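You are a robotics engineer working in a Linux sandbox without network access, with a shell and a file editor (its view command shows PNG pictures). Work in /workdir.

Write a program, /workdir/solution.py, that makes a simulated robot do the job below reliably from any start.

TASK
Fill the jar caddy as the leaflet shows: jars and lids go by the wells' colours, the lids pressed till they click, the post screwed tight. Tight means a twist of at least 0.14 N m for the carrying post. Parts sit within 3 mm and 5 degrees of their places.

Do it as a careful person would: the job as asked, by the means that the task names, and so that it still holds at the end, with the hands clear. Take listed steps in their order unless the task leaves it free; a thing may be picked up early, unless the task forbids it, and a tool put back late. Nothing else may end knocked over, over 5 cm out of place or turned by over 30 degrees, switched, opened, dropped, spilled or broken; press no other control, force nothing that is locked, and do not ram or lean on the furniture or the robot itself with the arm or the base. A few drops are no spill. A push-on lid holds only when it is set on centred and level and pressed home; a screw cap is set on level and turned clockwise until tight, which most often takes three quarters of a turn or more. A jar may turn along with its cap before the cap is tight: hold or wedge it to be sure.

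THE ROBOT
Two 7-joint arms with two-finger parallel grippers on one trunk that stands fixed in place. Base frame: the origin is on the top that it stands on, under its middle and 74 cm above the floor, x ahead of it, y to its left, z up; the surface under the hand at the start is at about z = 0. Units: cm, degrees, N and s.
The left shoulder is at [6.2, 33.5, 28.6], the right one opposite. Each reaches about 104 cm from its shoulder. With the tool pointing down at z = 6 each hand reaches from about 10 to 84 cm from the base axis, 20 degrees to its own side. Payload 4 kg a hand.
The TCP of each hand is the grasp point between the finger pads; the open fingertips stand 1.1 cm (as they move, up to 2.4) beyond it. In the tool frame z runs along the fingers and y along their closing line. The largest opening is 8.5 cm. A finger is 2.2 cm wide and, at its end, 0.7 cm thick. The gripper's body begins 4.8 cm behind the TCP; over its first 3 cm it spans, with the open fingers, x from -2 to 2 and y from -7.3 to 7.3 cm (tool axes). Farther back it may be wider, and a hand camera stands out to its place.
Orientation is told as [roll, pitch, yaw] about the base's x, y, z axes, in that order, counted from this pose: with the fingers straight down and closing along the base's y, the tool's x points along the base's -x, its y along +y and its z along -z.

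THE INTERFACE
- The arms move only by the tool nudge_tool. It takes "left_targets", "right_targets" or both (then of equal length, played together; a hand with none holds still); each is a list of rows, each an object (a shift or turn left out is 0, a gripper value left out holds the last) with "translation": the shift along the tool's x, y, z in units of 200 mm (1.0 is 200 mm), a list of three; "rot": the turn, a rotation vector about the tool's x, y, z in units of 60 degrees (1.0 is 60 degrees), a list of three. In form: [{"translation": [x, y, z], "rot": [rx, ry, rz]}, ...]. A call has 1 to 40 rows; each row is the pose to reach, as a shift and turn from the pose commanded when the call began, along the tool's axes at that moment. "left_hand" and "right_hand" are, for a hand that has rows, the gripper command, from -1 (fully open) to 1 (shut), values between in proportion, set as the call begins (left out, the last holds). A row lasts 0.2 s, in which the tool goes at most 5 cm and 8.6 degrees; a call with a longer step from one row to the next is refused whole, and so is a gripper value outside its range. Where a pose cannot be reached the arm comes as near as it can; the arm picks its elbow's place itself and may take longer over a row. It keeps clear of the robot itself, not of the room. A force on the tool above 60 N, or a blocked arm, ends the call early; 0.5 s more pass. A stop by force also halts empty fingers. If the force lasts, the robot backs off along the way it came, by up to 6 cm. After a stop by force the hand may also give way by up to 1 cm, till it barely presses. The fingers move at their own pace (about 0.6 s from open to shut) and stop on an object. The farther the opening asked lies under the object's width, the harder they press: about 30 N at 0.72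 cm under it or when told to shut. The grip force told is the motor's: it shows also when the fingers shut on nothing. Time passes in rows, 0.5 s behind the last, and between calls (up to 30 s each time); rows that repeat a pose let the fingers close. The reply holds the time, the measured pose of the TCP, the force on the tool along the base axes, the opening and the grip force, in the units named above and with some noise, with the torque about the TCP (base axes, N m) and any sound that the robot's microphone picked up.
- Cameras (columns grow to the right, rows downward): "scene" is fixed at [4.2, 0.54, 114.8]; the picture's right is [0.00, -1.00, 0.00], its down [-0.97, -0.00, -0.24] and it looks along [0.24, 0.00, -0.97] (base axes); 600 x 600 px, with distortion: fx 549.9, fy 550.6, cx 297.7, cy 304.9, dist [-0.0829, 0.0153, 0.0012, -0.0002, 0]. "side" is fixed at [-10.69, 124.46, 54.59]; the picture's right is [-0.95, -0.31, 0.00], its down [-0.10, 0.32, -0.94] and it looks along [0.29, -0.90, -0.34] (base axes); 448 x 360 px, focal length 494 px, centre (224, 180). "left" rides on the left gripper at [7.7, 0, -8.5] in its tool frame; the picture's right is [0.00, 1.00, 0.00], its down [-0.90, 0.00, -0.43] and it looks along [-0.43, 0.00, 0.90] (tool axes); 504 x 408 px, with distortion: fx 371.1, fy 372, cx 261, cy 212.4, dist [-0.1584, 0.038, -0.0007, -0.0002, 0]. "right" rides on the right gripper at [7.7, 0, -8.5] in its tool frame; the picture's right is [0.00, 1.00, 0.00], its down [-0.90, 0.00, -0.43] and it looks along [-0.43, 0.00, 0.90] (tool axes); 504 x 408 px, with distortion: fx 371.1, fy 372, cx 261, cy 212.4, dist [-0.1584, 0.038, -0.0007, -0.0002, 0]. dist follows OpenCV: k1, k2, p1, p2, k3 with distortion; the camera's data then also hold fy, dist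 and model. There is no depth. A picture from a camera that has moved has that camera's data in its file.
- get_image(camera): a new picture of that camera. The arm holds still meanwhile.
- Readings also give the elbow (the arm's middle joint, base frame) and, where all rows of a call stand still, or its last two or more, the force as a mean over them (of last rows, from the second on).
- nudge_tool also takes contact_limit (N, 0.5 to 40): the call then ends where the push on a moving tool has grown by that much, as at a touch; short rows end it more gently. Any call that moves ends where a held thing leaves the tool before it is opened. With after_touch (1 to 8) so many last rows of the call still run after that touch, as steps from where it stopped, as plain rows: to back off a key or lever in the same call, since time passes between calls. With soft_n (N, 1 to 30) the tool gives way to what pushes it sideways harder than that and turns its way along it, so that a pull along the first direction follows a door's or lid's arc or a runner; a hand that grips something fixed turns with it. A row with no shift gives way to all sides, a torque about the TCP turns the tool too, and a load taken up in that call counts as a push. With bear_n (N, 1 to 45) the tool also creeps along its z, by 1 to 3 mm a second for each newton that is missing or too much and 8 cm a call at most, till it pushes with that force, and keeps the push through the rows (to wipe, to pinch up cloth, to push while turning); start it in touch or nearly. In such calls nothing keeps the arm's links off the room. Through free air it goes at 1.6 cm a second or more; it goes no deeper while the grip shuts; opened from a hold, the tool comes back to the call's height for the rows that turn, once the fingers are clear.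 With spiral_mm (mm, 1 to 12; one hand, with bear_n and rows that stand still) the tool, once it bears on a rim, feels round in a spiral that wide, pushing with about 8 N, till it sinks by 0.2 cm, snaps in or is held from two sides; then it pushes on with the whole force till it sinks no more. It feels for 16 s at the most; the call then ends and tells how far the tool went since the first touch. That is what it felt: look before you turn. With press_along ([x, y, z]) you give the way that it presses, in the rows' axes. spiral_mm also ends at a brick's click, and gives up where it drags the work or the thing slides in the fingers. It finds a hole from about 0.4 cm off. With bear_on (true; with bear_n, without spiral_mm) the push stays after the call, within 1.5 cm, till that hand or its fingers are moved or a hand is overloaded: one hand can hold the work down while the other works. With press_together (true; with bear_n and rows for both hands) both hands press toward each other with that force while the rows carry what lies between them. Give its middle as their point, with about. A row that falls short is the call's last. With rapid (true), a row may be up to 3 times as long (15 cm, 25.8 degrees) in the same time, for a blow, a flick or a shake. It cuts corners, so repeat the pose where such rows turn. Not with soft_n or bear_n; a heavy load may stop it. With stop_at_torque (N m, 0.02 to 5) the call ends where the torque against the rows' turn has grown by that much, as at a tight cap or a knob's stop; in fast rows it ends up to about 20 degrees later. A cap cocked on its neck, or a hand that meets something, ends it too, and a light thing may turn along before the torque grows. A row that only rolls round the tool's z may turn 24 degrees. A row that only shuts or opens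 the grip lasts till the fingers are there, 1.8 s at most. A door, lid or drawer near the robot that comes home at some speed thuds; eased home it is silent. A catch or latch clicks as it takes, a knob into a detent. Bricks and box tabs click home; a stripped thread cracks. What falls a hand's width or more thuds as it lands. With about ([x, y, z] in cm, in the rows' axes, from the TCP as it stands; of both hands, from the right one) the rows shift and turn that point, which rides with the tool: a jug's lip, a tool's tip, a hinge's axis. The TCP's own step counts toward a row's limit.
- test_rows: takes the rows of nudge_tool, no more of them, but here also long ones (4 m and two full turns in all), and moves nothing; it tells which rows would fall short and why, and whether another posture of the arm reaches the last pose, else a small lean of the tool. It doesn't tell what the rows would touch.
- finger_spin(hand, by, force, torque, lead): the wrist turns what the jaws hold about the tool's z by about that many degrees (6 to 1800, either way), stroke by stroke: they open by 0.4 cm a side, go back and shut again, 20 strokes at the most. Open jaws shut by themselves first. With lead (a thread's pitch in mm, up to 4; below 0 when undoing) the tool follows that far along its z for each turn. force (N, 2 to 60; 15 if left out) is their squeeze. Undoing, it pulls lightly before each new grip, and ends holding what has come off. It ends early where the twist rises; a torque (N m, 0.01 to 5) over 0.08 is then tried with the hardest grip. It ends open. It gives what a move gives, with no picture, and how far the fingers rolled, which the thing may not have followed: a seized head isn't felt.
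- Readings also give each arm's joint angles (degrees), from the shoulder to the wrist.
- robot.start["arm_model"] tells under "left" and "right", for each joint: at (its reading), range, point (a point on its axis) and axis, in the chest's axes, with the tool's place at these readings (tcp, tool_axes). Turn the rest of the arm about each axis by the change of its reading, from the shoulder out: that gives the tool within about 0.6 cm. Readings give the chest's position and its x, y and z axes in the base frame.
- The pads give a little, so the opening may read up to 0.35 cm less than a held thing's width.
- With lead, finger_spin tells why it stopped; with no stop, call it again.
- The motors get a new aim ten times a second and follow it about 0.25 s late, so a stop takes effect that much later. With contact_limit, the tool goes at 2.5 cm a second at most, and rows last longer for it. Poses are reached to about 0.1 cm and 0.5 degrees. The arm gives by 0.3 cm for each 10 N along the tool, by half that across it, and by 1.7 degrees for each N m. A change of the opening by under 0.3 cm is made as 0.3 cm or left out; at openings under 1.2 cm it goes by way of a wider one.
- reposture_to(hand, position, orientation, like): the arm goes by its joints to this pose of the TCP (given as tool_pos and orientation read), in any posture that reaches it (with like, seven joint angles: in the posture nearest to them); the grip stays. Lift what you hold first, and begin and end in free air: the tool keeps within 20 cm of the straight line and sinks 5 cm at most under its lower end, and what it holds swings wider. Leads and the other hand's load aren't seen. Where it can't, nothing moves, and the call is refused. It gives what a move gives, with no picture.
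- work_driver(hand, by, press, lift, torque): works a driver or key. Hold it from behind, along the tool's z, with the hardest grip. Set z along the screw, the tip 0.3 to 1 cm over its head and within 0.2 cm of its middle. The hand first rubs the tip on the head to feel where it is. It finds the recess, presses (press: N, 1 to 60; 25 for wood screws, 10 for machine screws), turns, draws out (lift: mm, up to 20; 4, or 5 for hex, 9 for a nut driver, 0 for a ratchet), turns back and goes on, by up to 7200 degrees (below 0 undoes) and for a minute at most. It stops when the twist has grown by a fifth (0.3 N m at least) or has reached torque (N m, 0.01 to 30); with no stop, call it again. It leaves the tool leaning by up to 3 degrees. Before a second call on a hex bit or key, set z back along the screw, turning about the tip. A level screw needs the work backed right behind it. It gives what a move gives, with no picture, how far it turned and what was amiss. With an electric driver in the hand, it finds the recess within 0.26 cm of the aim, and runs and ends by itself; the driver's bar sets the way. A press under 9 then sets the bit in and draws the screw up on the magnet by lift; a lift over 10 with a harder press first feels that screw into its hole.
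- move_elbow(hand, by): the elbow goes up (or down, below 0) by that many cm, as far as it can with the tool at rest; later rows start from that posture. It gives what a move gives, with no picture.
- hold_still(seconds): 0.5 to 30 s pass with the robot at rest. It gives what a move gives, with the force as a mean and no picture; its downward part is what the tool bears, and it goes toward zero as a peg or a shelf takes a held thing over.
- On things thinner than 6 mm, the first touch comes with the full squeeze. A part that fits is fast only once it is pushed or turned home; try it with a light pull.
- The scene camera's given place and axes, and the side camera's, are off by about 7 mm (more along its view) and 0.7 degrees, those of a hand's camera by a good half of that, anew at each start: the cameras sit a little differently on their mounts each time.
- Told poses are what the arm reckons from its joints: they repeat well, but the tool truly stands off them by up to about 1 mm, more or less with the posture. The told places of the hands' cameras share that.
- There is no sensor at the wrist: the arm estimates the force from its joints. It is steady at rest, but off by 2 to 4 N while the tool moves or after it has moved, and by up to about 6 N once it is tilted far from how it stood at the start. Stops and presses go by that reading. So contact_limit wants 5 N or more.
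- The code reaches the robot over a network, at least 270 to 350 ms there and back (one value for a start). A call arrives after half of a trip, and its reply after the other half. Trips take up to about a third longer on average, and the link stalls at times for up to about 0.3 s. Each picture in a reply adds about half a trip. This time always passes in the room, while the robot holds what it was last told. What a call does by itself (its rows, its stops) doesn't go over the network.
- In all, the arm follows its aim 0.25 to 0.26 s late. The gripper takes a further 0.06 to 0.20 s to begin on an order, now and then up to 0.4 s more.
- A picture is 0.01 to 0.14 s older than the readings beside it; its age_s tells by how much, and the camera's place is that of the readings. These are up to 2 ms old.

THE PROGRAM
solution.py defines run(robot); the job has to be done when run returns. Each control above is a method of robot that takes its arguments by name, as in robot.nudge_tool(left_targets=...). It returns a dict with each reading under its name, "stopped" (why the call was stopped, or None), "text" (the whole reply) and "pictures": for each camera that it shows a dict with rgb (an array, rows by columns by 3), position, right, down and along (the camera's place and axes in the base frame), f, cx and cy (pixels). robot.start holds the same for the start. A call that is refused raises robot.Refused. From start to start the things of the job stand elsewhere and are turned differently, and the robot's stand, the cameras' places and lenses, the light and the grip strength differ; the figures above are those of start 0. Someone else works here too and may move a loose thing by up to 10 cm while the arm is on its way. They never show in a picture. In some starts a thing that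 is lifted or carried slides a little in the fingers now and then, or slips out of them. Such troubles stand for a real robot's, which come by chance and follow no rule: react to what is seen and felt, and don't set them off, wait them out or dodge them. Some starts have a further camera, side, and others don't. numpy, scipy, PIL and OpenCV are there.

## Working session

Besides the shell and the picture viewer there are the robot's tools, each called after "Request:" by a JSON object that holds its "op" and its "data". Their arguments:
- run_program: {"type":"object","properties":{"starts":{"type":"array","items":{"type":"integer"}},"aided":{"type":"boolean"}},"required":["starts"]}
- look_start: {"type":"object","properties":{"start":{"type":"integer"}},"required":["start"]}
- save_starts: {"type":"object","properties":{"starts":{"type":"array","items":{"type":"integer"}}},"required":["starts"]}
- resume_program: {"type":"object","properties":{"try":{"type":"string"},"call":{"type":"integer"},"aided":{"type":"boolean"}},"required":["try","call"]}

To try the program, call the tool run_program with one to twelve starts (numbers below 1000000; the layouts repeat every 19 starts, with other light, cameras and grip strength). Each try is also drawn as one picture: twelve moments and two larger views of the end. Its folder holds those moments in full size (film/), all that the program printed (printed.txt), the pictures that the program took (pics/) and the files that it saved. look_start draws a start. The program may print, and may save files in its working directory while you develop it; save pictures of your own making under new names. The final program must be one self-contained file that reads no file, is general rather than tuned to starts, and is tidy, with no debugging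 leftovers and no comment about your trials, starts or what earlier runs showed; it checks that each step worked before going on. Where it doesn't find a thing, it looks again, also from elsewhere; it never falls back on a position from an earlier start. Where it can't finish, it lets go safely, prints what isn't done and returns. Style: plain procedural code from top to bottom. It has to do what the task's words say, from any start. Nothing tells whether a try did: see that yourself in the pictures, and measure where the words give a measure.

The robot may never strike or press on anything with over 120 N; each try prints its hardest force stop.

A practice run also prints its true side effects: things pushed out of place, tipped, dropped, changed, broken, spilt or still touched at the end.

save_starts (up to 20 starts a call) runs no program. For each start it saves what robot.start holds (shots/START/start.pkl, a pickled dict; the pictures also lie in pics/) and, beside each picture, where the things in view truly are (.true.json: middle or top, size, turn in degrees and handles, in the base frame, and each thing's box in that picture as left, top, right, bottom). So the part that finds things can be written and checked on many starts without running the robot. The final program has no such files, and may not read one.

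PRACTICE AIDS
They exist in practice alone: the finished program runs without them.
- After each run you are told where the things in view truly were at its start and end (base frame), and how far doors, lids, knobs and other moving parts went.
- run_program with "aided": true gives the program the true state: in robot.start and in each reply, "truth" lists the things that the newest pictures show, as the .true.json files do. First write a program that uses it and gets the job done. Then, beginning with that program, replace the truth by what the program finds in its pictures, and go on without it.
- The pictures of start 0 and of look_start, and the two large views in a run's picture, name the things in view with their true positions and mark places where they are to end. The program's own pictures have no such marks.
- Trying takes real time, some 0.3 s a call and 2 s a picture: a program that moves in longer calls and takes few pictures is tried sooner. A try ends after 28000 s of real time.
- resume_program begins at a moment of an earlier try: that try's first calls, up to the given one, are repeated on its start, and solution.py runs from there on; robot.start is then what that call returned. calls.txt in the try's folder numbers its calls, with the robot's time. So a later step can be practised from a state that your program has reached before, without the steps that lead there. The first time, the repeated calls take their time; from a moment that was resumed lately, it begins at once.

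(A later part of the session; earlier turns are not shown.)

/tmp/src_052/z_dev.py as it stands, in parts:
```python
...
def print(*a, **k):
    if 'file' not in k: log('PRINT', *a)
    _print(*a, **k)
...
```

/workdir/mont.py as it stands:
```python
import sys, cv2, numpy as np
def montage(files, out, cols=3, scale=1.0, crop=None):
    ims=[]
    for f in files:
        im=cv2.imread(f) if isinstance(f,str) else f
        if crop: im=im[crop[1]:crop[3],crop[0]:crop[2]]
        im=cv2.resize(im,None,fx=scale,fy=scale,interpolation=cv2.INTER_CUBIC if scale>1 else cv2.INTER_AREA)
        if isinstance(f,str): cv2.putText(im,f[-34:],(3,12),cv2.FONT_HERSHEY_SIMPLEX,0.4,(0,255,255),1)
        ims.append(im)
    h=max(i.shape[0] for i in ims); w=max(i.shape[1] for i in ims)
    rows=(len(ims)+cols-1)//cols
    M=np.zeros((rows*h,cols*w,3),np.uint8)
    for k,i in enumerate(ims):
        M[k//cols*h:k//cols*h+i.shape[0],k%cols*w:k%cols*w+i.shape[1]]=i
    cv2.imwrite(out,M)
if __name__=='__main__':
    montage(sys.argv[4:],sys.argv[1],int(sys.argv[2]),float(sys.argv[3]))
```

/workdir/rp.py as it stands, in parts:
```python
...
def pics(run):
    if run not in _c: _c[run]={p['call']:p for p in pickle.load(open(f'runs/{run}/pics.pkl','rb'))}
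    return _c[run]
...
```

```bash
cd /workdir; grep -n "yellow lid" runs/053_start100/log.txt | cut -c1-190 | head -60; python - <<'E'
from rp import *
P=pics('053_start100'); print([c for c in P if c>320])
E
```

```text
69:211 553.6 PLAN yellow lid left 22 final from [ 49.05 -29.51   0.8 ] [0. 0. 1.] room 1.1/6.7 2.0
70:214 559.0   track yellow lid 0.73 [-0.01  0.01  0.  ] err [0.04 0.   0.  ] tilt 0/0
127:368 905.1 PRINT the yellow lid isn't in its place
128:368 905.1   LOST yellow lid [38.63  7.62  7.15]
131:374 935.0   find [('yellow lid', None)]
132:408 1024.2   find [('yellow lid', array([ 11.82, -73.64,   1.99]))]
133:408 1024.2 PLAN yellow lid right 22 final from [ 11.82 -73.64   1.99] [0.35 0.6  0.72] room 3.7/6.7 1.8
134:411 1041.3   track yellow lid 0.64 [0.07 0.15 0.  ] err [-26.53 -80.61  -4.54] tilt 44/0
135:414 1048.0 PRINT the fingers met something on the way to the yellow lid
136:415 1049.8 PLAN yellow lid right -22 final from [ 11.89 -73.49   1.99] [0.34 0.6  0.72] room 3.7/6.7 1.7
137:418 1061.9   track yellow lid 0.32 [-0.19 -0.31  0.  ] err [-26.75 -80.91  -4.54] tilt 44/0
138:418 1061.9   LOST yellow lid [ 12.17 -73.01   2.56]
139:477 1230.9   find [('yellow lid', array([ 11.56, -73.97,   0.  ]))]
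140:477 1230.9 PLAN yellow lid right 0 final from [ 11.56 -73.97   0.  ] [0. 0. 1.] room 1.4/6.7 1.8
141:480 1255.3   track yellow lid 0.48 [ 0.05 -0.    0.  ] err [-27.09 -81.57  -6.3 ] tilt 0/0
142:483 1261.3 PRINT the fingers met something on the way to the yellow lid
143:484 1263.4 PLAN yellow lid right 0 final from [ 11.61 -73.97   0.  ] [0. 0. 1.] room 1.4/6.7 1.8
144:487 1268.4   track yellow lid 0.48 [-0.15  0.08  0.  ] err [-27.25 -81.49  -6.3 ] tilt 0/0
145:490 1274.7 PRINT the fingers met something on the way to the yellow lid
146:491 1276.7 PLAN yellow lid right 0 final from [ 11.45 -73.89   0.  ] [0. 0. 1.] room 1.4/6.7 1.2
147:494 1284.0   track yellow lid 0.49 [ 0.1  -0.18  0.  ] err [-27.15 -81.67  -6.3 ] tilt 0/0
148:497 1290.1 PRINT the fingers met something on the way to the yellow lid
149:498 1292.1 PLAN yellow lid right 0 final from [ 11.55 -74.07   0.  ] [0. 0. 1.] room 1.4/6.7 1.2
150:501 1297.3   track yellow lid 0.57 [ 0.04 -0.19  1.2 ] err [-27.06 -81.97  -5.11] tilt 8/0
151:504 1304.3 PRINT the fingers met something on the way to the yellow lid
186:592 1663.1 PRINT Not done: yellow lid
[321, 328, 342, 349, 364, 366, 368, 370, 372, 374, 376, 378, 380, 382, 384, 386, 388, 390, 394, 396, 398, 400, 402, 404, 406, 408, 411, 418, 421, 423, 425, 427, 429, 431, 433, 435, 437, 439, 441, 443, 445, 447, 451, 453, 455, 457, 459, 461, 463, 465, 467, 469, 471, 473, 475, 477, 480, 487, 494, 501, 508, 510, 512, 516, 523, 530, 537, 544, 551, 587, 589, 591]
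```

```bash
cd /workdir; ls; wc -l src/*; cat src/b_vision.py
```

```text
build.py
cal0.npy
cal0.py
cal1.pkl
cal1.py
clean.py
col1.pkl
col1.py
cover.py
dl.py
ed.py
ends.py
g.py
kin.py
late.py
leaf.py
leaf2.py
lg.py
m.py
m1.py
m2.py
mem.py
mont.py
pics
q1.py
q10.py
q11.py
q12.py
q13.py
q2.py
q3.py
q4.py
q5.py
q6.py
q7.py
q8.py
q9.py
resume.py
room.pkl
rp.py
runs
shots
solution.py
src
start0
sv.py
t1.py
t10.py
t2.py
t3.py
t4.py
t5.py
t6.py
t7.py
t8.py
t9.py
u1.py
u2.py
u3.py
u4.py
u5.py
u6.py
u7.py
u8.py
v
w1.py
w10.py
w2.py
w3.py
w4.py
w5.py
w6.py
w7.py
w8.py
w9.py
world.pkl
x1.py
x2.py
x3.py
x4.py
x5.py
x6.py
x7.py
x8.py
x9.py
xlib.py
y1.py
   195 src/a_base.py
    58 src/arm0.py
   662 src/b_vision.py
   291 src/c_plan.py
   268 src/d_move.py
   385 src/e_task.py
    66 src/z_dev.py
    21 src/z_drop.py
    11 src/z_flip.py
  1957 total
# ---------------------------------------------------------------- pictures

def camera_pose(picture, mount=None):
    """The camera's place and axes, corrected for how it sits on the hand."""
    mount = STATE['mount'][picture['hand']] if mount is None else mount
    axes = picture['axes']
    return picture['eye'] + axes @ mount[:3], axes @ cv2.Rodrigues(np.radians(mount[3:]))[0]


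def project(picture, points, mount=None):
    eye, axes = camera_pose(picture, mount)
    x, y, depth = np.moveaxis((points - eye) @ axes, -1, 0)
    depth = np.maximum(depth, .5)
    x, y = x / depth, y / depth
    k1, k2, p1, p2 = picture['dist'][:4]
    r2 = np.minimum(x * x + y * y, 1.5)
    gain = 1 + (k1 + k2 * r2) * r2 + 2 * (p1 * y + p2 * x)
    (fx, _, cx), (_, fy, cy) = picture['lens'][:2]
    return np.stack([fx * (x * gain + p2 * r2) + cx, fy * (y * gain + p1 * r2) + cy], -1)


def paint_over(mask, picture, points):
    eye, axes = camera_pose(picture)
    points = points[unit(points - eye) @ axes[:, 2] > .5]
    if len(points) > 2:
        cv2.fillConvexPoly(mask, cv2.convexHull(project(picture, points).astype(np.int32)), 0)


def prepare_picture(raw, hand, opening):
    """A picture with its camera's data and the opening of the fingers that show in it."""
    u, _, v = np.linalg.svd(np.array([raw['right'], raw['down'], raw['along']], float).T)
    return dict(hand=hand, opening=opening, rgb=np.array(raw['rgb'], np.uint8), eye=np.array(raw['position'], float),
                axes=u @ v, dist=np.array(raw.get('dist', np.zeros(5)), float), maps={},
                lens=np.array([[raw['f'], 0, raw['cx']], [0, raw.get('fy', raw['f']), raw['cy']], [0, 0, 1.]]))


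def open_view(picture, part=None, point=None):
    """Mask of the pixels that show neither the robot nor another part in front of point."""
    mask = np.ones(picture['rgb'].shape[:2], np.uint8)
    eye = picture['eye']
    tool = picture['axes'] @ np.array([[0, 1, 0], np.cross(CAMERA_ALONG, [0, 1, 0]), CAMERA_ALONG])
    for piece in finger_pieces(picture['opening']):
        paint_over(mask, picture, picture['eye'] + (piece - CAMERA_AT) @ tool.T)
    columns = [(shoulder[:2], 5, 32) for shoulder in SHOULDERS.values()] + [((2, 0), 6, 12), ((0, 0), 4, 40)]
    bodies = [np.concatenate([radius * circle(12) + [x, y, z] for z in np.linspace(0, height, 9)])
              for (x, y), radius, height in columns]
    for other in PARTS.values():
        if other is not part and other['foot'] is not None:
            alike = part is not None and other['colour'] == part['colour'] and part['foot'] is None
            if alike or point is None or np.linalg.norm(mark_of(other) - eye) < np.linalg.norm(point - eye):
                bodies += list(rim_points(other['kind'], other['foot'], other['axis']).reshape(-1, 24, 3))
    for body in bodies:
        paint_over(mask, picture, body)
    return cv2.erode(mask, np.ones((5, 5), np.uint8), borderValue=0)


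def find_white(pictures):
    """The gains that make the table before the robot grey and of a standard brightness in a camera's pictures."""
    spots = np.stack(np.meshgrid(np.arange(12, 42, .7), np.arange(-48, 48, .7), 0), -1).reshape(-1, 3)
    pixels = np.concatenate([look_up(picture['rgb'], places)[look_up(open_view(picture), places) > 0]
                             for picture in pictures for places in [project(picture, spots)]], dtype=np.float32)
    glaring = pixels.max(1) >= 250
    usable = pixels[~glaring & (pixels.min(1) > 30)]
    tints = np.log(usable / usable.mean(1, keepdims=True))
    white = np.median(tints, 0)
    for _ in range(3):
        off = np.linalg.norm(tints - white, axis=1)
        white = np.median(tints[off <= np.percentile(off, 60)], 0)
    levels = np.r_[usable[off < .2].mean(1), pixels[glaring].mean(1)]
    return np.float32(np.exp(white) * np.percentile(levels, 60) / 192)


def ramp(values, low, high):
    return np.clip((values - low) / (high - low), 0, 1)


def make_map(picture, paint):
    """How much each pixel looks like the paint, from 0 to 1. For 'smooth', its colour in white light; for 'shade'
    and 'slate', how dark or like a mat it is; for 'edges', a complex number with twice the angle of the slope."""
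    if paint == 'smooth':
        return cv2.GaussianBlur(np.float32(picture['rgb']), (0, 0), .8) / STATE['white'][picture['hand']]
    if paint == 'edges':
        logs = 2 * np.log(paint_map(picture, 'smooth') + 20)
        slopes = (cv2.Sobel(logs, -1, 1, 0) + 1j * cv2.Sobel(logs, -1, 0, 1)) / 8
        doubled = (slopes ** 2).sum(-1) / ((abs(slopes) ** 2).sum(-1) + .006)
        return cv2.GaussianBlur(doubled.real, (0, 0), 1.5) + 1j * cv2.GaussianBlur(doubled.imag, (0, 0), 1.5)
    red, green, blue = cv2.split(paint_map(picture, 'smooth'))
    value = np.maximum(np.maximum(red, green), blue) + 20
    a, b = (red - (green + blue) / 2) / value, .866 * (green - blue) / value
    saturation, shade = np.hypot(a, b), -2 * np.log(value)
    if paint in PAINTS:
        hue, spread, low, high = PAINTS[paint]
        glare = 1 + .8 * ramp(cv2.blur(np.float32(np.max(cv2.split(picture['rgb']), 0)), (3, 3)), 238, 253)
        off = ((np.degrees(np.arctan2(b, a)) - hue + 180) % 360 - 180) / spread / glare
        return np.exp(-off ** 2) * ramp(saturation * np.sqrt(glare), low, high)
    if paint == 'shade':
        return shade
    if paint == 'slate':
        return 2 * shade + 6 * np.clip((blue - red) / value, -.1, .2)
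    if paint == 'metal':
        blurred = cv2.GaussianBlur(shade, (0, 0), 1)
        slope = np.hypot(cv2.Sobel(blurred, -1, 1, 0), cv2.Sobel(blurred, -1, 0, 1)) / 8
        return cv2.GaussianBlur(ramp(slope, .015, .08) * ramp(saturation, .35, .2), (0, 0), 1.5)
    size = int(np.clip(2400 / picture['eye'][2], 50, 240)) | 1
    blurred = cv2.GaussianBlur(shade, (0, 0), 3)
    if paint == 'black':
        around = cv2.morphologyEx(blurred, cv2.MORPH_OPEN, np.ones((size, size), np.uint8))
        likeness = ramp(shade - around, .25, .7) * ramp(shade, -10.1, -9.5)
    else:
        likeness = ramp(shade - cv2.medianBlur(np.uint8((blurred + 12) * 40), size) / 40 + 12, .7, -.3)
    return np.float32(likeness * ramp(saturation, .3, .15))


def paint_map(picture, paint):
    """A picture's map for a paint. Maps are large, so a picture keeps only those used last."""
    maps = picture['maps']
    maps[paint] = maps.pop(paint) if paint in maps else make_map(picture, paint)
    if len(maps) > KEPT_MAPS:
        del maps[next(iter(maps))]
    return maps[paint]


def look_up(image, pixels):
    """The image's values at the nearest pixels; its border stands for all that lies outside."""
    return image[np.clip(pixels[..., 1] + .5, 0, image.shape[0] - 1).astype(int),
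                 np.clip(pixels[..., 0] + .5, 0, image.shape[1] - 1).astype(int)]


def climb(score, guesses, step, rounds=7, count=300):
    """The best scoring row near the guesses, by trying ever smaller changes of the best ones."""
    random = np.random.default_rng(0)
    for k in range(rounds):
        scores = np.concatenate([score(guesses[first:first + 400]) for first in range(0, len(guesses), 400)])
        best = guesses[np.argsort(-scores)[:max(3, 24 - 4 * k)]]
        changes = random.normal(size=(count, len(step))) * step * .68 ** k
        guesses = np.concatenate([best, best[random.integers(len(best), size=count)] + changes])
    scores = score(guesses)
    return guesses[scores.argmax()], scores.max()


def find_edges(picture, mask, outline, reach):
    """Seeks an outline's edges across its line. Gives the points, the pixels found, the normals, their number."""
    points, tangents, outward, paints = outline
    pixels = project(picture, points)
    normals = unit(project(picture, points + .01 * tangents) - pixels) @ [[0, 1], [-1, 0]]
    normals *= np.sign(dot(normals, project(picture, points + .01 * outward) - pixels) + 1e-9)[:, None]
    scales = picture['lens'][0, 0] / np.linalg.norm(points - picture['eye'], axis=1)
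    seen = (look_up(mask, pixels + 2 * normals) & look_up(mask, pixels - 2 * normals)) > 0
    points, pixels, normals, scales, paints = (a[seen] for a in (points, pixels, normals, scales, paints))
    if not seen.any():
        return points, pixels, normals, 0
    spans = np.maximum(reach * scales, 2)[:, None]
    steps = np.arange(-np.ceil(spans.max()) - 4, np.ceil(spans.max()) + 4.1, .5)
    lines = np.float32(pixels[:, None] + steps[:, None] * normals[:, None])
    likeness = np.zeros(lines.shape[:2])
    for paint in set(paints):
        likeness[paints == paint] = look_up(paint_map(picture, paint), lines[paints == paint])
    colours = cv2.remap(paint_map(picture, 'smooth'), lines, None, cv2.INTER_LINEAR, borderMode=cv2.BORDER_REPLICATE)
    slopes = np.linalg.norm(colours[:, 8:-4] - colours[:, 4:-8], axis=-1) * look_up(mask, lines[:, 6:-6])
    drops = np.clip(likeness[:, :-12] - likeness[:, 12:], 0, 1)
    drops[paints == 'metal'] = 0
    steps = steps[6:-6]
    peaks = (slopes >= np.roll(slopes, 1, 1)) & (slopes >= np.roll(slopes, -1, 1)) & (abs(steps) <= spans)
    merit = np.sqrt(slopes) * (.25 + drops) * np.exp(-.7 * (steps / spans) ** 2) * peaks
    best = merit.argmax(1)[:, None]
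    top = np.take_along_axis(slopes, best, 1)
    weights = np.maximum(slopes - .7 * top, 0) * (abs(steps - steps[best]) <= 2) + 1e-12
    shifts = (weights @ steps / weights.sum(1))[:, None]
    found = (merit.max(1) > 0) & (top[:, 0] > 5)
    return points[found], (pixels + shifts * normals)[found], normals[found], seen.sum()


def soften(errors, scale):
    """Residuals whose squares grow only slowly for outliers."""
    return np.sign(errors) * scale * np.sqrt(np.log1p((errors / scale) ** 2))


# ---------------------------------------------------------------- finding the caddy, the mats and the leaflet

def find_flat(pictures, paint, inner, outer, low, high):
    """The pose (x, y, yaw) at which the inner points show most of the paint and the outer ones least."""
    masks = [open_view(picture) for picture in pictures]

    def score(poses):
        total = count = 0
        for picture, mask in zip(pictures, masks):
            ins, outs = (project(picture, from_flat(poses, local)) for local in (inner, outer))
            seen = look_up(mask, ins) & look_up(mask, outs)
            image = paint_map(picture, paint)
            total = total + seen * np.clip(look_up(image, ins) - look_up(image, outs), -.5, 1)
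            count = count + seen
        return (total / (count + .3)).mean(-1)

    guesses = np.random.default_rng(0).uniform(low, high, (3000, 3))
    pose = climb(score, guesses, np.array([2, 2, 6]))[0]
    return climb(score, pose[None], np.array([1, 1, 5]))


def border_pairs(half, height, offsets):
    """Pairs of points inside and outside a rectangle's border."""
    along = np.linspace(-.85, .85, 9)
    places = np.array([p for side in (-1, 1) for t in along for p in ((side, t), (t, side))])
    normals = np.trunc(places)
    return [np.concatenate([np.c_[places * half + sign * offset * normals, np.full(len(places), height)]
                            for offset in offsets]) for sign in (-1, 1)]


def ring_outline(pose):
    around = circle(32)
    local = (WELLS[:, None] + RING_RADIUS * around).reshape(-1, 3)
    outward = from_flat((0, 0, pose[2]), np.tile(around, (len(WELLS), 1)))
    return from_flat(pose, local), np.cross(UP, outward), outward, np.repeat(ROOM['wells'], len(around))


def ring_likeness(pictures, pose, radii):
    """For each well and each colour, how much of that colour lies round the well."""
    total, count = np.zeros((len(WELLS), len(COLOURS))), np.zeros((len(WELLS), 1))
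    local = WELLS[:, None, None] + circle(24)[:, None] * np.array(radii)[:, None]
    for picture in pictures:
        pixels = project(picture, from_flat(pose, local.reshape(-1, 3)).reshape(local.shape))
        seen = look_up(open_view(picture), pixels).min(-1)
        count += seen.sum(1, keepdims=True)
        for k, colour in enumerate(COLOURS):
            total[:, k] += (look_up(paint_map(picture, colour), pixels).max(-1) * seen).sum(1)
    return total / (count + 3)


def fit_caddy(pictures, reaches, calibrate=False):
    """Fits the caddy's pose to its rings, and the cameras' mounts if asked. Gives the share of edges that agree."""
    masks = [open_view(picture) for picture in pictures]
    start = ROOM['caddy']
    for reach in reaches:
        pose = ROOM['caddy']
        edges = [find_edges(picture, mask, ring_outline(pose), reach) for picture, mask in zip(pictures, masks)]

        def errors(values):
            mounts = dict(zip(HANDS, values[3:].reshape(-1, 6)))
            return np.concatenate([
                dot(project(picture, from_flat(values[:3], to_flat(pose, points)), mounts.get(picture['hand']))
                    - pixels, normals) for picture, (points, pixels, normals, _) in zip(pictures, edges)])

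        values = np.concatenate([pose, *STATE['mount'].values()]) if calibrate else pose
        values = least_squares(lambda v: np.r_[soften(errors(v), max(.7, 4 * reach)), (v[:3] - start) * [1, 1, 2],
                                               v[3:]], values, max_nfev=12).x
        ROOM['caddy'] = values[:3]
        STATE['mount'].update(zip(HANDS, values[3:].reshape(-1, 6)))
    return (abs(errors(values)) < 1.5).sum() / (sum(edge[3] for edge in edges) + 10)


def find_caddy(pictures):
    """Finds the caddy by its outline and reads the colours of its wells."""
    pose, score = find_flat(pictures, 'any', *border_pairs(CADDY_HALF, CADDY_TOP, (.7, 1.6)),
                            (15, -35, 0), (58, 35, 180))
    if score < .25:
        return False
    radii = (2, 2.3, 2.55, 2.8, 3.1)
    if 'wells' in ROOM:
        order = [COLOURS.index(colour) for colour in ROOM['wells']]
        pose = max((pose, pose + [0, 0, 180]), key=lambda p: ring_likeness(pictures, p, radii)[:, order].trace())
    else:
        likeness = ring_likeness(pictures, pose, radii)
        ROOM['wells'] = [COLOURS[k] for k in linear_sum_assignment(-likeness)[1]]
    ROOM['caddy'] = pose
    return True


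def find_furniture(pictures):
    """Finds the two mats beside the caddy and the leaflet behind it."""
< truncated lines 367-477 >
...art near the guessed ones, by its colours. Gives the score, the foot and the axis."""
    mark = SHAPES[part['kind']]['mark']

    def score(rows):
        axes = unit(rows[:, 3:])
        feet = rows[:, :3] - mark * axes
        return match_score(part, views, feet, axes) - unrest(part['kind'], feet, axes)

    row, best = climb(score, np.c_[marks, axes], step, rounds=6, count=120)
    return best, row[:3] - mark * unit(row[3:]), unit(row[3:])


def part_outline(part, foot, axis, eye):
    """The edges that a part shows to the eye: points, tangents, outward directions and paints."""
    frame = frame_about(axis, eye - foot)
    away, _, level = (eye - foot) @ frame
    points, tangents, outward, shows = (a[0] for a in outline_points(part['kind'], np.array([away]), np.array([level])))
    ends, paints = outline_table(part['kind'])[-2:]
    steps = np.r_[-1.5:0:.25, .5:12:.4]
    rays = points[:, None] + unit([away, 0, level] - points)[:, None] * steps[:, None]
    for low, r_low, high, r_high, paint, _ in SHAPES[part['kind']]['faces']:
        radii = np.interp(rays[..., 2], (low, high), (r_low, r_high), left=0, right=0)
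        inside = np.hypot(rays[..., 0], rays[..., 1]) < radii - .06
        shows &= ~(inside & ((steps > 0) | ((ends == 'body') & (paints == paint))[:, None])).any(1)
    if part['placed']:
        shows &= (foot + points @ frame.T)[:, 2] > CADDY_TOP
    paints = np.array([paint_of(part, paint) for paint in paints])
    return tuple(a[shows] for a in (foot + points @ frame.T, tangents @ frame.T, outward @ frame.T, paints))


def fit_part(part, views, foot, axis, freedom):
    """Fits a part's pose to its edges, by the shifts and turns that are the rows of freedom.

    Gives the share of edges that agree, the foot and the axis.
    """
    if not views:
        return 0, foot, axis
    pivot = foot + SHAPES[part['kind']]['mark'] * axis
    values = np.zeros(len(freedom))

    def moved(points, values, inverse=False):
        shift, turn = np.split(values @ freedom, 2)
        turn = cv2.Rodrigues(turn / 4)[0]
        return (points - pivot - shift) @ turn + pivot if inverse else (points - pivot) @ turn.T + pivot + shift

    for reach in (.45, .3, .2, .12, .12):
        base, tip = moved(np.array([foot, foot + axis]), values)
        edges = [find_edges(picture, mask, part_outline(part, base, tip - base, camera_pose(picture)[0]), reach)
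                 for picture, mask in views]
        fixed = [moved(edge[0], values, inverse=True) for edge in edges]

        def errors(values):
            return np.concatenate([
                dot(project(picture, moved(points, values)) - edge[1], edge[2]) / grain(picture, pivot)
                for (picture, _), points, edge in zip(views, fixed, edges)])

        values = least_squares(lambda v: np.r_[soften(errors(v), max(.8, 6 * reach)), v], values, max_nfev=10).x
    base, tip = moved(np.array([foot, foot + axis]), values)
    return (abs(errors(values)) < 1.3).sum() / (sum(edge[3] for edge in edges) + 5), base, tip - base


def grain(picture, point):
    """The pixels by which an edge at this point may well be off."""
    return max(1, 28 / np.linalg.norm(point - picture['eye']))


def views_of(part, pictures, point):
    """The pictures that have the point in their field, each with its mask."""
    inside = [picture for picture in pictures
              if (abs(project(picture, point) - picture['lens'][:2, 2]) < picture['lens'][:2, 2] + 20).all()]
    return [(picture, open_view(picture, part, point)) for picture in inside]


def strayed(points):
    """Whether points lie where a part only gets by accident: on the caddy or far out to the side."""
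    return (inside_by(ROOM['caddy'], CADDY_HALF, points) > 0) | (abs(points[..., 1] - layout_middle()) > 61)


def colour_spots(part, pictures, anywhere):
    """The places over the table at which the pictures agree best on a crisp patch of the part's colour."""
    across = layout_middle() + (np.arange(-90, 91) if anywhere else np.arange(-61, 62))
    spots = np.meshgrid(np.arange(-6, 72), across, SHAPES[part['kind']]['heights'])
    spots = np.stack(spots, -1).reshape(-1, 3)
    spots = spots[spots[:, 2] > ground_height(spots) + .5]
    sheet = [up * LEAFLET_SLOPE + [0, across, 0] for up in (2, 10, 20, 30) for across in range(-21, 22, 6)]
    total, count = np.zeros(len(spots)), np.zeros(len(spots))
    for picture in pictures:
        mask = open_view(picture, part)
        paint_over(mask, picture, from_flat(ROOM['leaflet'], sheet))
        if not anywhere:
            paint_over(mask, picture, from_flat(ROOM['caddy'], box_points((-13.5, -7.7, 0), (13.5, 7.7, CADDY_TOP), 5)))
        image, width = paint_map(picture, part['colour']) * mask, 500 / picture['eye'][2]
        patch = cv2.blur(image, (int(3 * width),) * 2) - .7 * cv2.blur(image, (int(7 * width),) * 2)
        patch *= cv2.blur(abs(paint_map(picture, 'edges')) * mask, (int(4 * width),) * 2) ** 2
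        pixels = project(picture, spots)
        total += look_up(np.maximum(patch, 0) ** (1 / 3) * mask, pixels)
        count += look_up(mask, pixels)
    merit, chosen = total / (count + 1) / (1 + .02 * spots[:, 2] + .7 * strayed(spots)), []
    while len(chosen) < 10 and merit.max() > .04:
        chosen.append(spots[merit.argmax()])
        merit[np.linalg.norm(spots[:, :2] - chosen[-1][:2], axis=1) < 2.5] = 0
    return chosen


def wrong_way_round(views, foot, axis):
    """Whether a lid shows its hollow, which is darker than the rim, where its top should be, or the reverse."""
    radii = np.array([1.2, 1.4, 1.55, 1.7, 1.8, 1.95, 2.05])
    rings = (circle(24) @ frame_about(axis).T)[:, None] * radii[:, None]
    vote = 0
    for picture, mask in views:
        sight = camera_pose(picture)[0] - foot - LID_HEIGHT / 2 * axis
        facing = unit(sight) @ axis
        pixels = project(picture, foot + LID_HEIGHT * (facing > 0) * axis + rings)
        shades = look_up(paint_map(picture, 'shade'), pixels)[look_up(mask, pixels).min(1) > 0]
        if len(shades) > 7 and abs(facing) > .25:
            hollow = np.median(shades[:, :5].max(1) - shades[:, 5:].min(1))
            limit = .2 + 4 / np.linalg.norm(sight)
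            vote += np.clip(hollow - limit, -.3, .3) * facing / np.linalg.norm(sight)
    return vote > 0


def judge_pose(part, views, foot, axis, freedom=np.eye(6), resting=True):
    """Fits a guessed pose to the edges. Gives how sure the result is (1 for a plain sight), the foot and the axis."""
    agreed, foot, axis = fit_part(part, views, foot, axis, freedom)
    if resting and part['kind'] == 'lid' and wrong_way_round(views, foot, axis):
        agreed, foot, axis = fit_part(part, views, foot + LID_HEIGHT * axis, -axis, freedom)
    sure = agreed * np.sqrt(part_scores(part, views, foot[None], axis[None])[0, 0])
    return (sure - resting * unrest(part['kind'], foot, axis)) / SHAPES[part['kind']]['plain'], foot, axis


def pose_at(part, views, spot, spread=1.):
    """Tries a part standing, lying and leaning near a spot. Gives the best sureness, foot and axis."""
    kind, mark = part['kind'], SHAPES[part['kind']]['mark']
    standing = [UP, -UP] if kind == 'post' else [UP]
    leaning = [np.cos(slant) * UP + np.sin(slant) * circle(12) for slant in (.35, .7, 1.1)]
    families = [(standing, 300 * len(standing), (0, 0, 0)), (circle(36), 900, (.15, .15, .04)),
                (np.vstack(leaning), 600, (.15, .15, .1))]
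    best = (0, None, None)
    for rank, (axes, count, turn) in enumerate(families):
        axes = np.resize(axes, (int(count * spread ** 3), 3))
        marks = spot + np.random.default_rng(0).normal(size=axes.shape) * [spread, spread, .7]
        marks[:, 2] -= ground_gap(kind, marks - mark * axes, axes) * (np.arange(len(axes)) % 5 > 0)
        score, foot, axis = match_part(part, views, marks, axes, np.r_[.6, .6, .4, turn])
        if score < .25:
            continue
        other_way_round = foot + (POST_LENGTH if kind == 'post' else 2 * mark) * axis, -axis
        for pose in [(foot, axis), other_way_round][:1 if kind == 'lid' else 2]:
            sure, foot, axis = judge_pose(part, views, *pose)
            best = max(best, (sure - .03 * rank, foot, axis), key=lambda match: match[0])
        if best[0] > .9:
            break
    return best


def lying_pose(kind, foot, axis):
    """The pose in which a part that lies this way rests on the ground, across a mat's edge if need be."""
    stations, radii = np.array([(station, radius) for low, high, radius in SHAPES[kind]['solids']
                                for station in np.linspace(low + .2, high - .3, 14)]).T
    level = unit(axis * [1, 1, 0])
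    heights = ground_height(foot + stations[:, None] * level) + radii
    slopes = np.arange(-.4, .4, .005)[:, None]
    feet = (heights - slopes * stations).max(1)
    best = (feet + slopes[:, 0] * stations[-1] / 2).argmin()
    return np.r_[foot[:2], feet[best]], unit(level + slopes[best] * UP)


def is_propped(part, foot, axis):
    """Whether the ground or another part holds up the high side of a part that leans."""
    points = rim_points(part['kind'], foot, axis, 24)
    gaps = points[:, 2] - ground_height(points)
    gaps = np.min([gaps - gaps.min()] + [solid_distance(other, points) for other in PARTS.values()
                                         if other is not part and other['foot'] is not None], axis=0)
    aside = (points - points.mean(0))[:, :2]
    return (gaps[aside @ aside[points[:, 2].argmin()] < 0] < .4).any()


def settle(part, views, sure, foot, axis):
    """Takes a part to stand or lie on the ground if that fits the views as well as the pose found."""
    tilt, kind = angle_between(axis, UP), part['kind']
    mark = foot + SHAPES[kind]['mark'] * axis
    if abs(tilt - 90) > 65:
        flat = np.sign(axis[2]) * UP
        base = mark - SHAPES[kind]['mark'] * flat
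        rises = ground_height(mark + circle(8)) - rim_points(kind, base, flat)[:, 2].min()
        base = base + rises[abs(rises).argmin()] * UP
    elif abs(tilt - 90) < 20:
        base, flat = lying_pose(kind, foot, axis)
    else:
        return sure, foot, axis
    rise = (base + SHAPES[kind]['mark'] * flat - mark)[2]
    if abs(rise) > (1.5 if len(views) == 1 else .7):
        return sure, foot, axis
    if len(views) == 1:
        ray = mark - camera_pose(views[0][0])[0]
        base = base + rise * (ray / ray[2] - UP)
    match = judge_pose(part, views, base, flat, SLIDING)
    leeway = .03 if angle_between(axis, flat) > 6 and is_propped(part, foot, axis) else .3
    return match if match[0] > sure - leeway else (sure, foot, axis)


def track_part(part, pictures):
    """Measures a part's pose anew, starting from where it was. Gives the sureness, the foot and the axis."""
    views = views_of(part, pictures, mark_of(part))
    if not views:
        return 0, None, None
    match = judge_pose(part, views, part['foot'], part['axis'], .3 * SLIDING)
    if match[0] < .7:
        other = pose_at(part, views, mark_of(part), 1.2)
        if other[0] > max(match[0] + .15, .3):
            return settle(part, views, *other)
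    return match


def top_of(part, pictures):
    """Where the top of a jar in its well, or of the lid on it, is seen; the jar may have been knocked askew."""
    views, base = views_of(part, pictures, mark_of(part)), np.r_[part['foot'][:2], SEATS['jar']]
    axes = [UP, *unit(UP + .17 * circle(6))]
    matches = [judge_pose(part, views, base + (part['foot'] - base)[2] * axis, axis, resting=False) for axis in axes]
    _, foot, axis = max(matches, key=lambda match: match[0] + .1 * (match is matches[0]))
    return foot + SHAPES[part['kind']]['solids'][0][1] * axis


def share_in_view(part, picture):
    points = rim_points(part['kind'], part['foot'], part['axis'])
    return look_up(open_view(picture, part, mark_of(part)), project(picture, points)).mean()


def detect_part(part, pictures, spread):
    """The most likely pose of a part in the pictures. Gives the sureness, the foot and the axis."""
    if part['kind'] == 'post' and part['last'] is not None:   # on the stud, its knob doesn't stand out by its colour
        foot = seat_of(part) - .3 * UP
        match = judge_pose(part, views_of(part, pictures, foot + POST_LENGTH * UP), foot, UP)
        if match[0] > .56:
            return match
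    best = (0, None, None)
    for spot in colour_spots(part, pictures, anywhere=spread > 1 and part['searches'] > 0):
        if best[0] < .8:
            sure, foot, axis = pose_at(part, views_of(part, pictures, spot), spot, spread)
            best = max(best, (sure - .15 * strayed(spot), foot, axis), key=lambda match: match[0])
    return best


def find_parts(pictures, least):
    """Looks in the pictures for all parts whose place isn't known; the plain ones claim their places first."""
    for needed, spread in ((.7, 1), (least, 1.8)):
        for part in sorted(PARTS.values(), key=lambda part: ('lid', 'post', 'jar').index(part['kind'])):
            if part['foot'] is None:
                sure, foot, axis = detect_part(part, pictures, spread)
                if sure > needed:
                    _, part['foot'], part['axis'] = settle(part, views_of(part, pictures, foot), sure, foot, axis)
    for kind in ('jar', 'lid'):
        sort_colours([part for part in PARTS.values() if part['kind'] == kind and part['foot'] is not None
                      and not part['placed']], pictures)


def sort_colours(parts, pictures):
    """Deals out the poses found among parts of one kind so that their colours match best on the whole."""
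    poses = [(part['foot'], part['axis'], views_of(part, pictures, mark_of(part))) for part in parts]
    likeness = [[part_scores(part, views, foot[None], axis[None])[0, 0] + .05 * (foot is part['foot'])
                 for foot, axis, views in poses] for part in parts]
    for part, k in zip(parts, linear_sum_assignment(-np.reshape(likeness, (len(parts),) * 2))[1]):
        part['foot'], part['axis'], _ = poses[k]


def solid_distance(part, points):
    along = (points - part['foot']) @ part['axis']
    across = np.sqrt(np.maximum(dot(points - part['foot'], points - part['foot']) - along ** 2, 0))
    return np.min([corner_distance(abs(along - (low + high) / 2) - (high - low) / 2, across - radius)
                   for low, high, radius in SHAPES[part['kind']]['solids']], axis=0)


def corner_distance(*gaps):
    """The distance from a body, given how far a point lies beyond each of its faces."""
    return np.sqrt(sum(np.maximum(gap, 0) ** 2 for gap in gaps)) + np.minimum(np.max(gaps, axis=0), 0)


def list_parts():
    PARTS.clear()
    for kind, colour in [(kind, colour) for kind in ('jar', 'lid') for colour in COLOURS] + [('post', 'wood')]:
        name = 'post' if kind == 'post' else f'{colour} {kind}'
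        PARTS[name] = dict(name=name, kind=kind, colour=colour, foot=None, axis=None, placed=False,
                           fast=False, askew=False, last=None, searches=0, misses=0)
```

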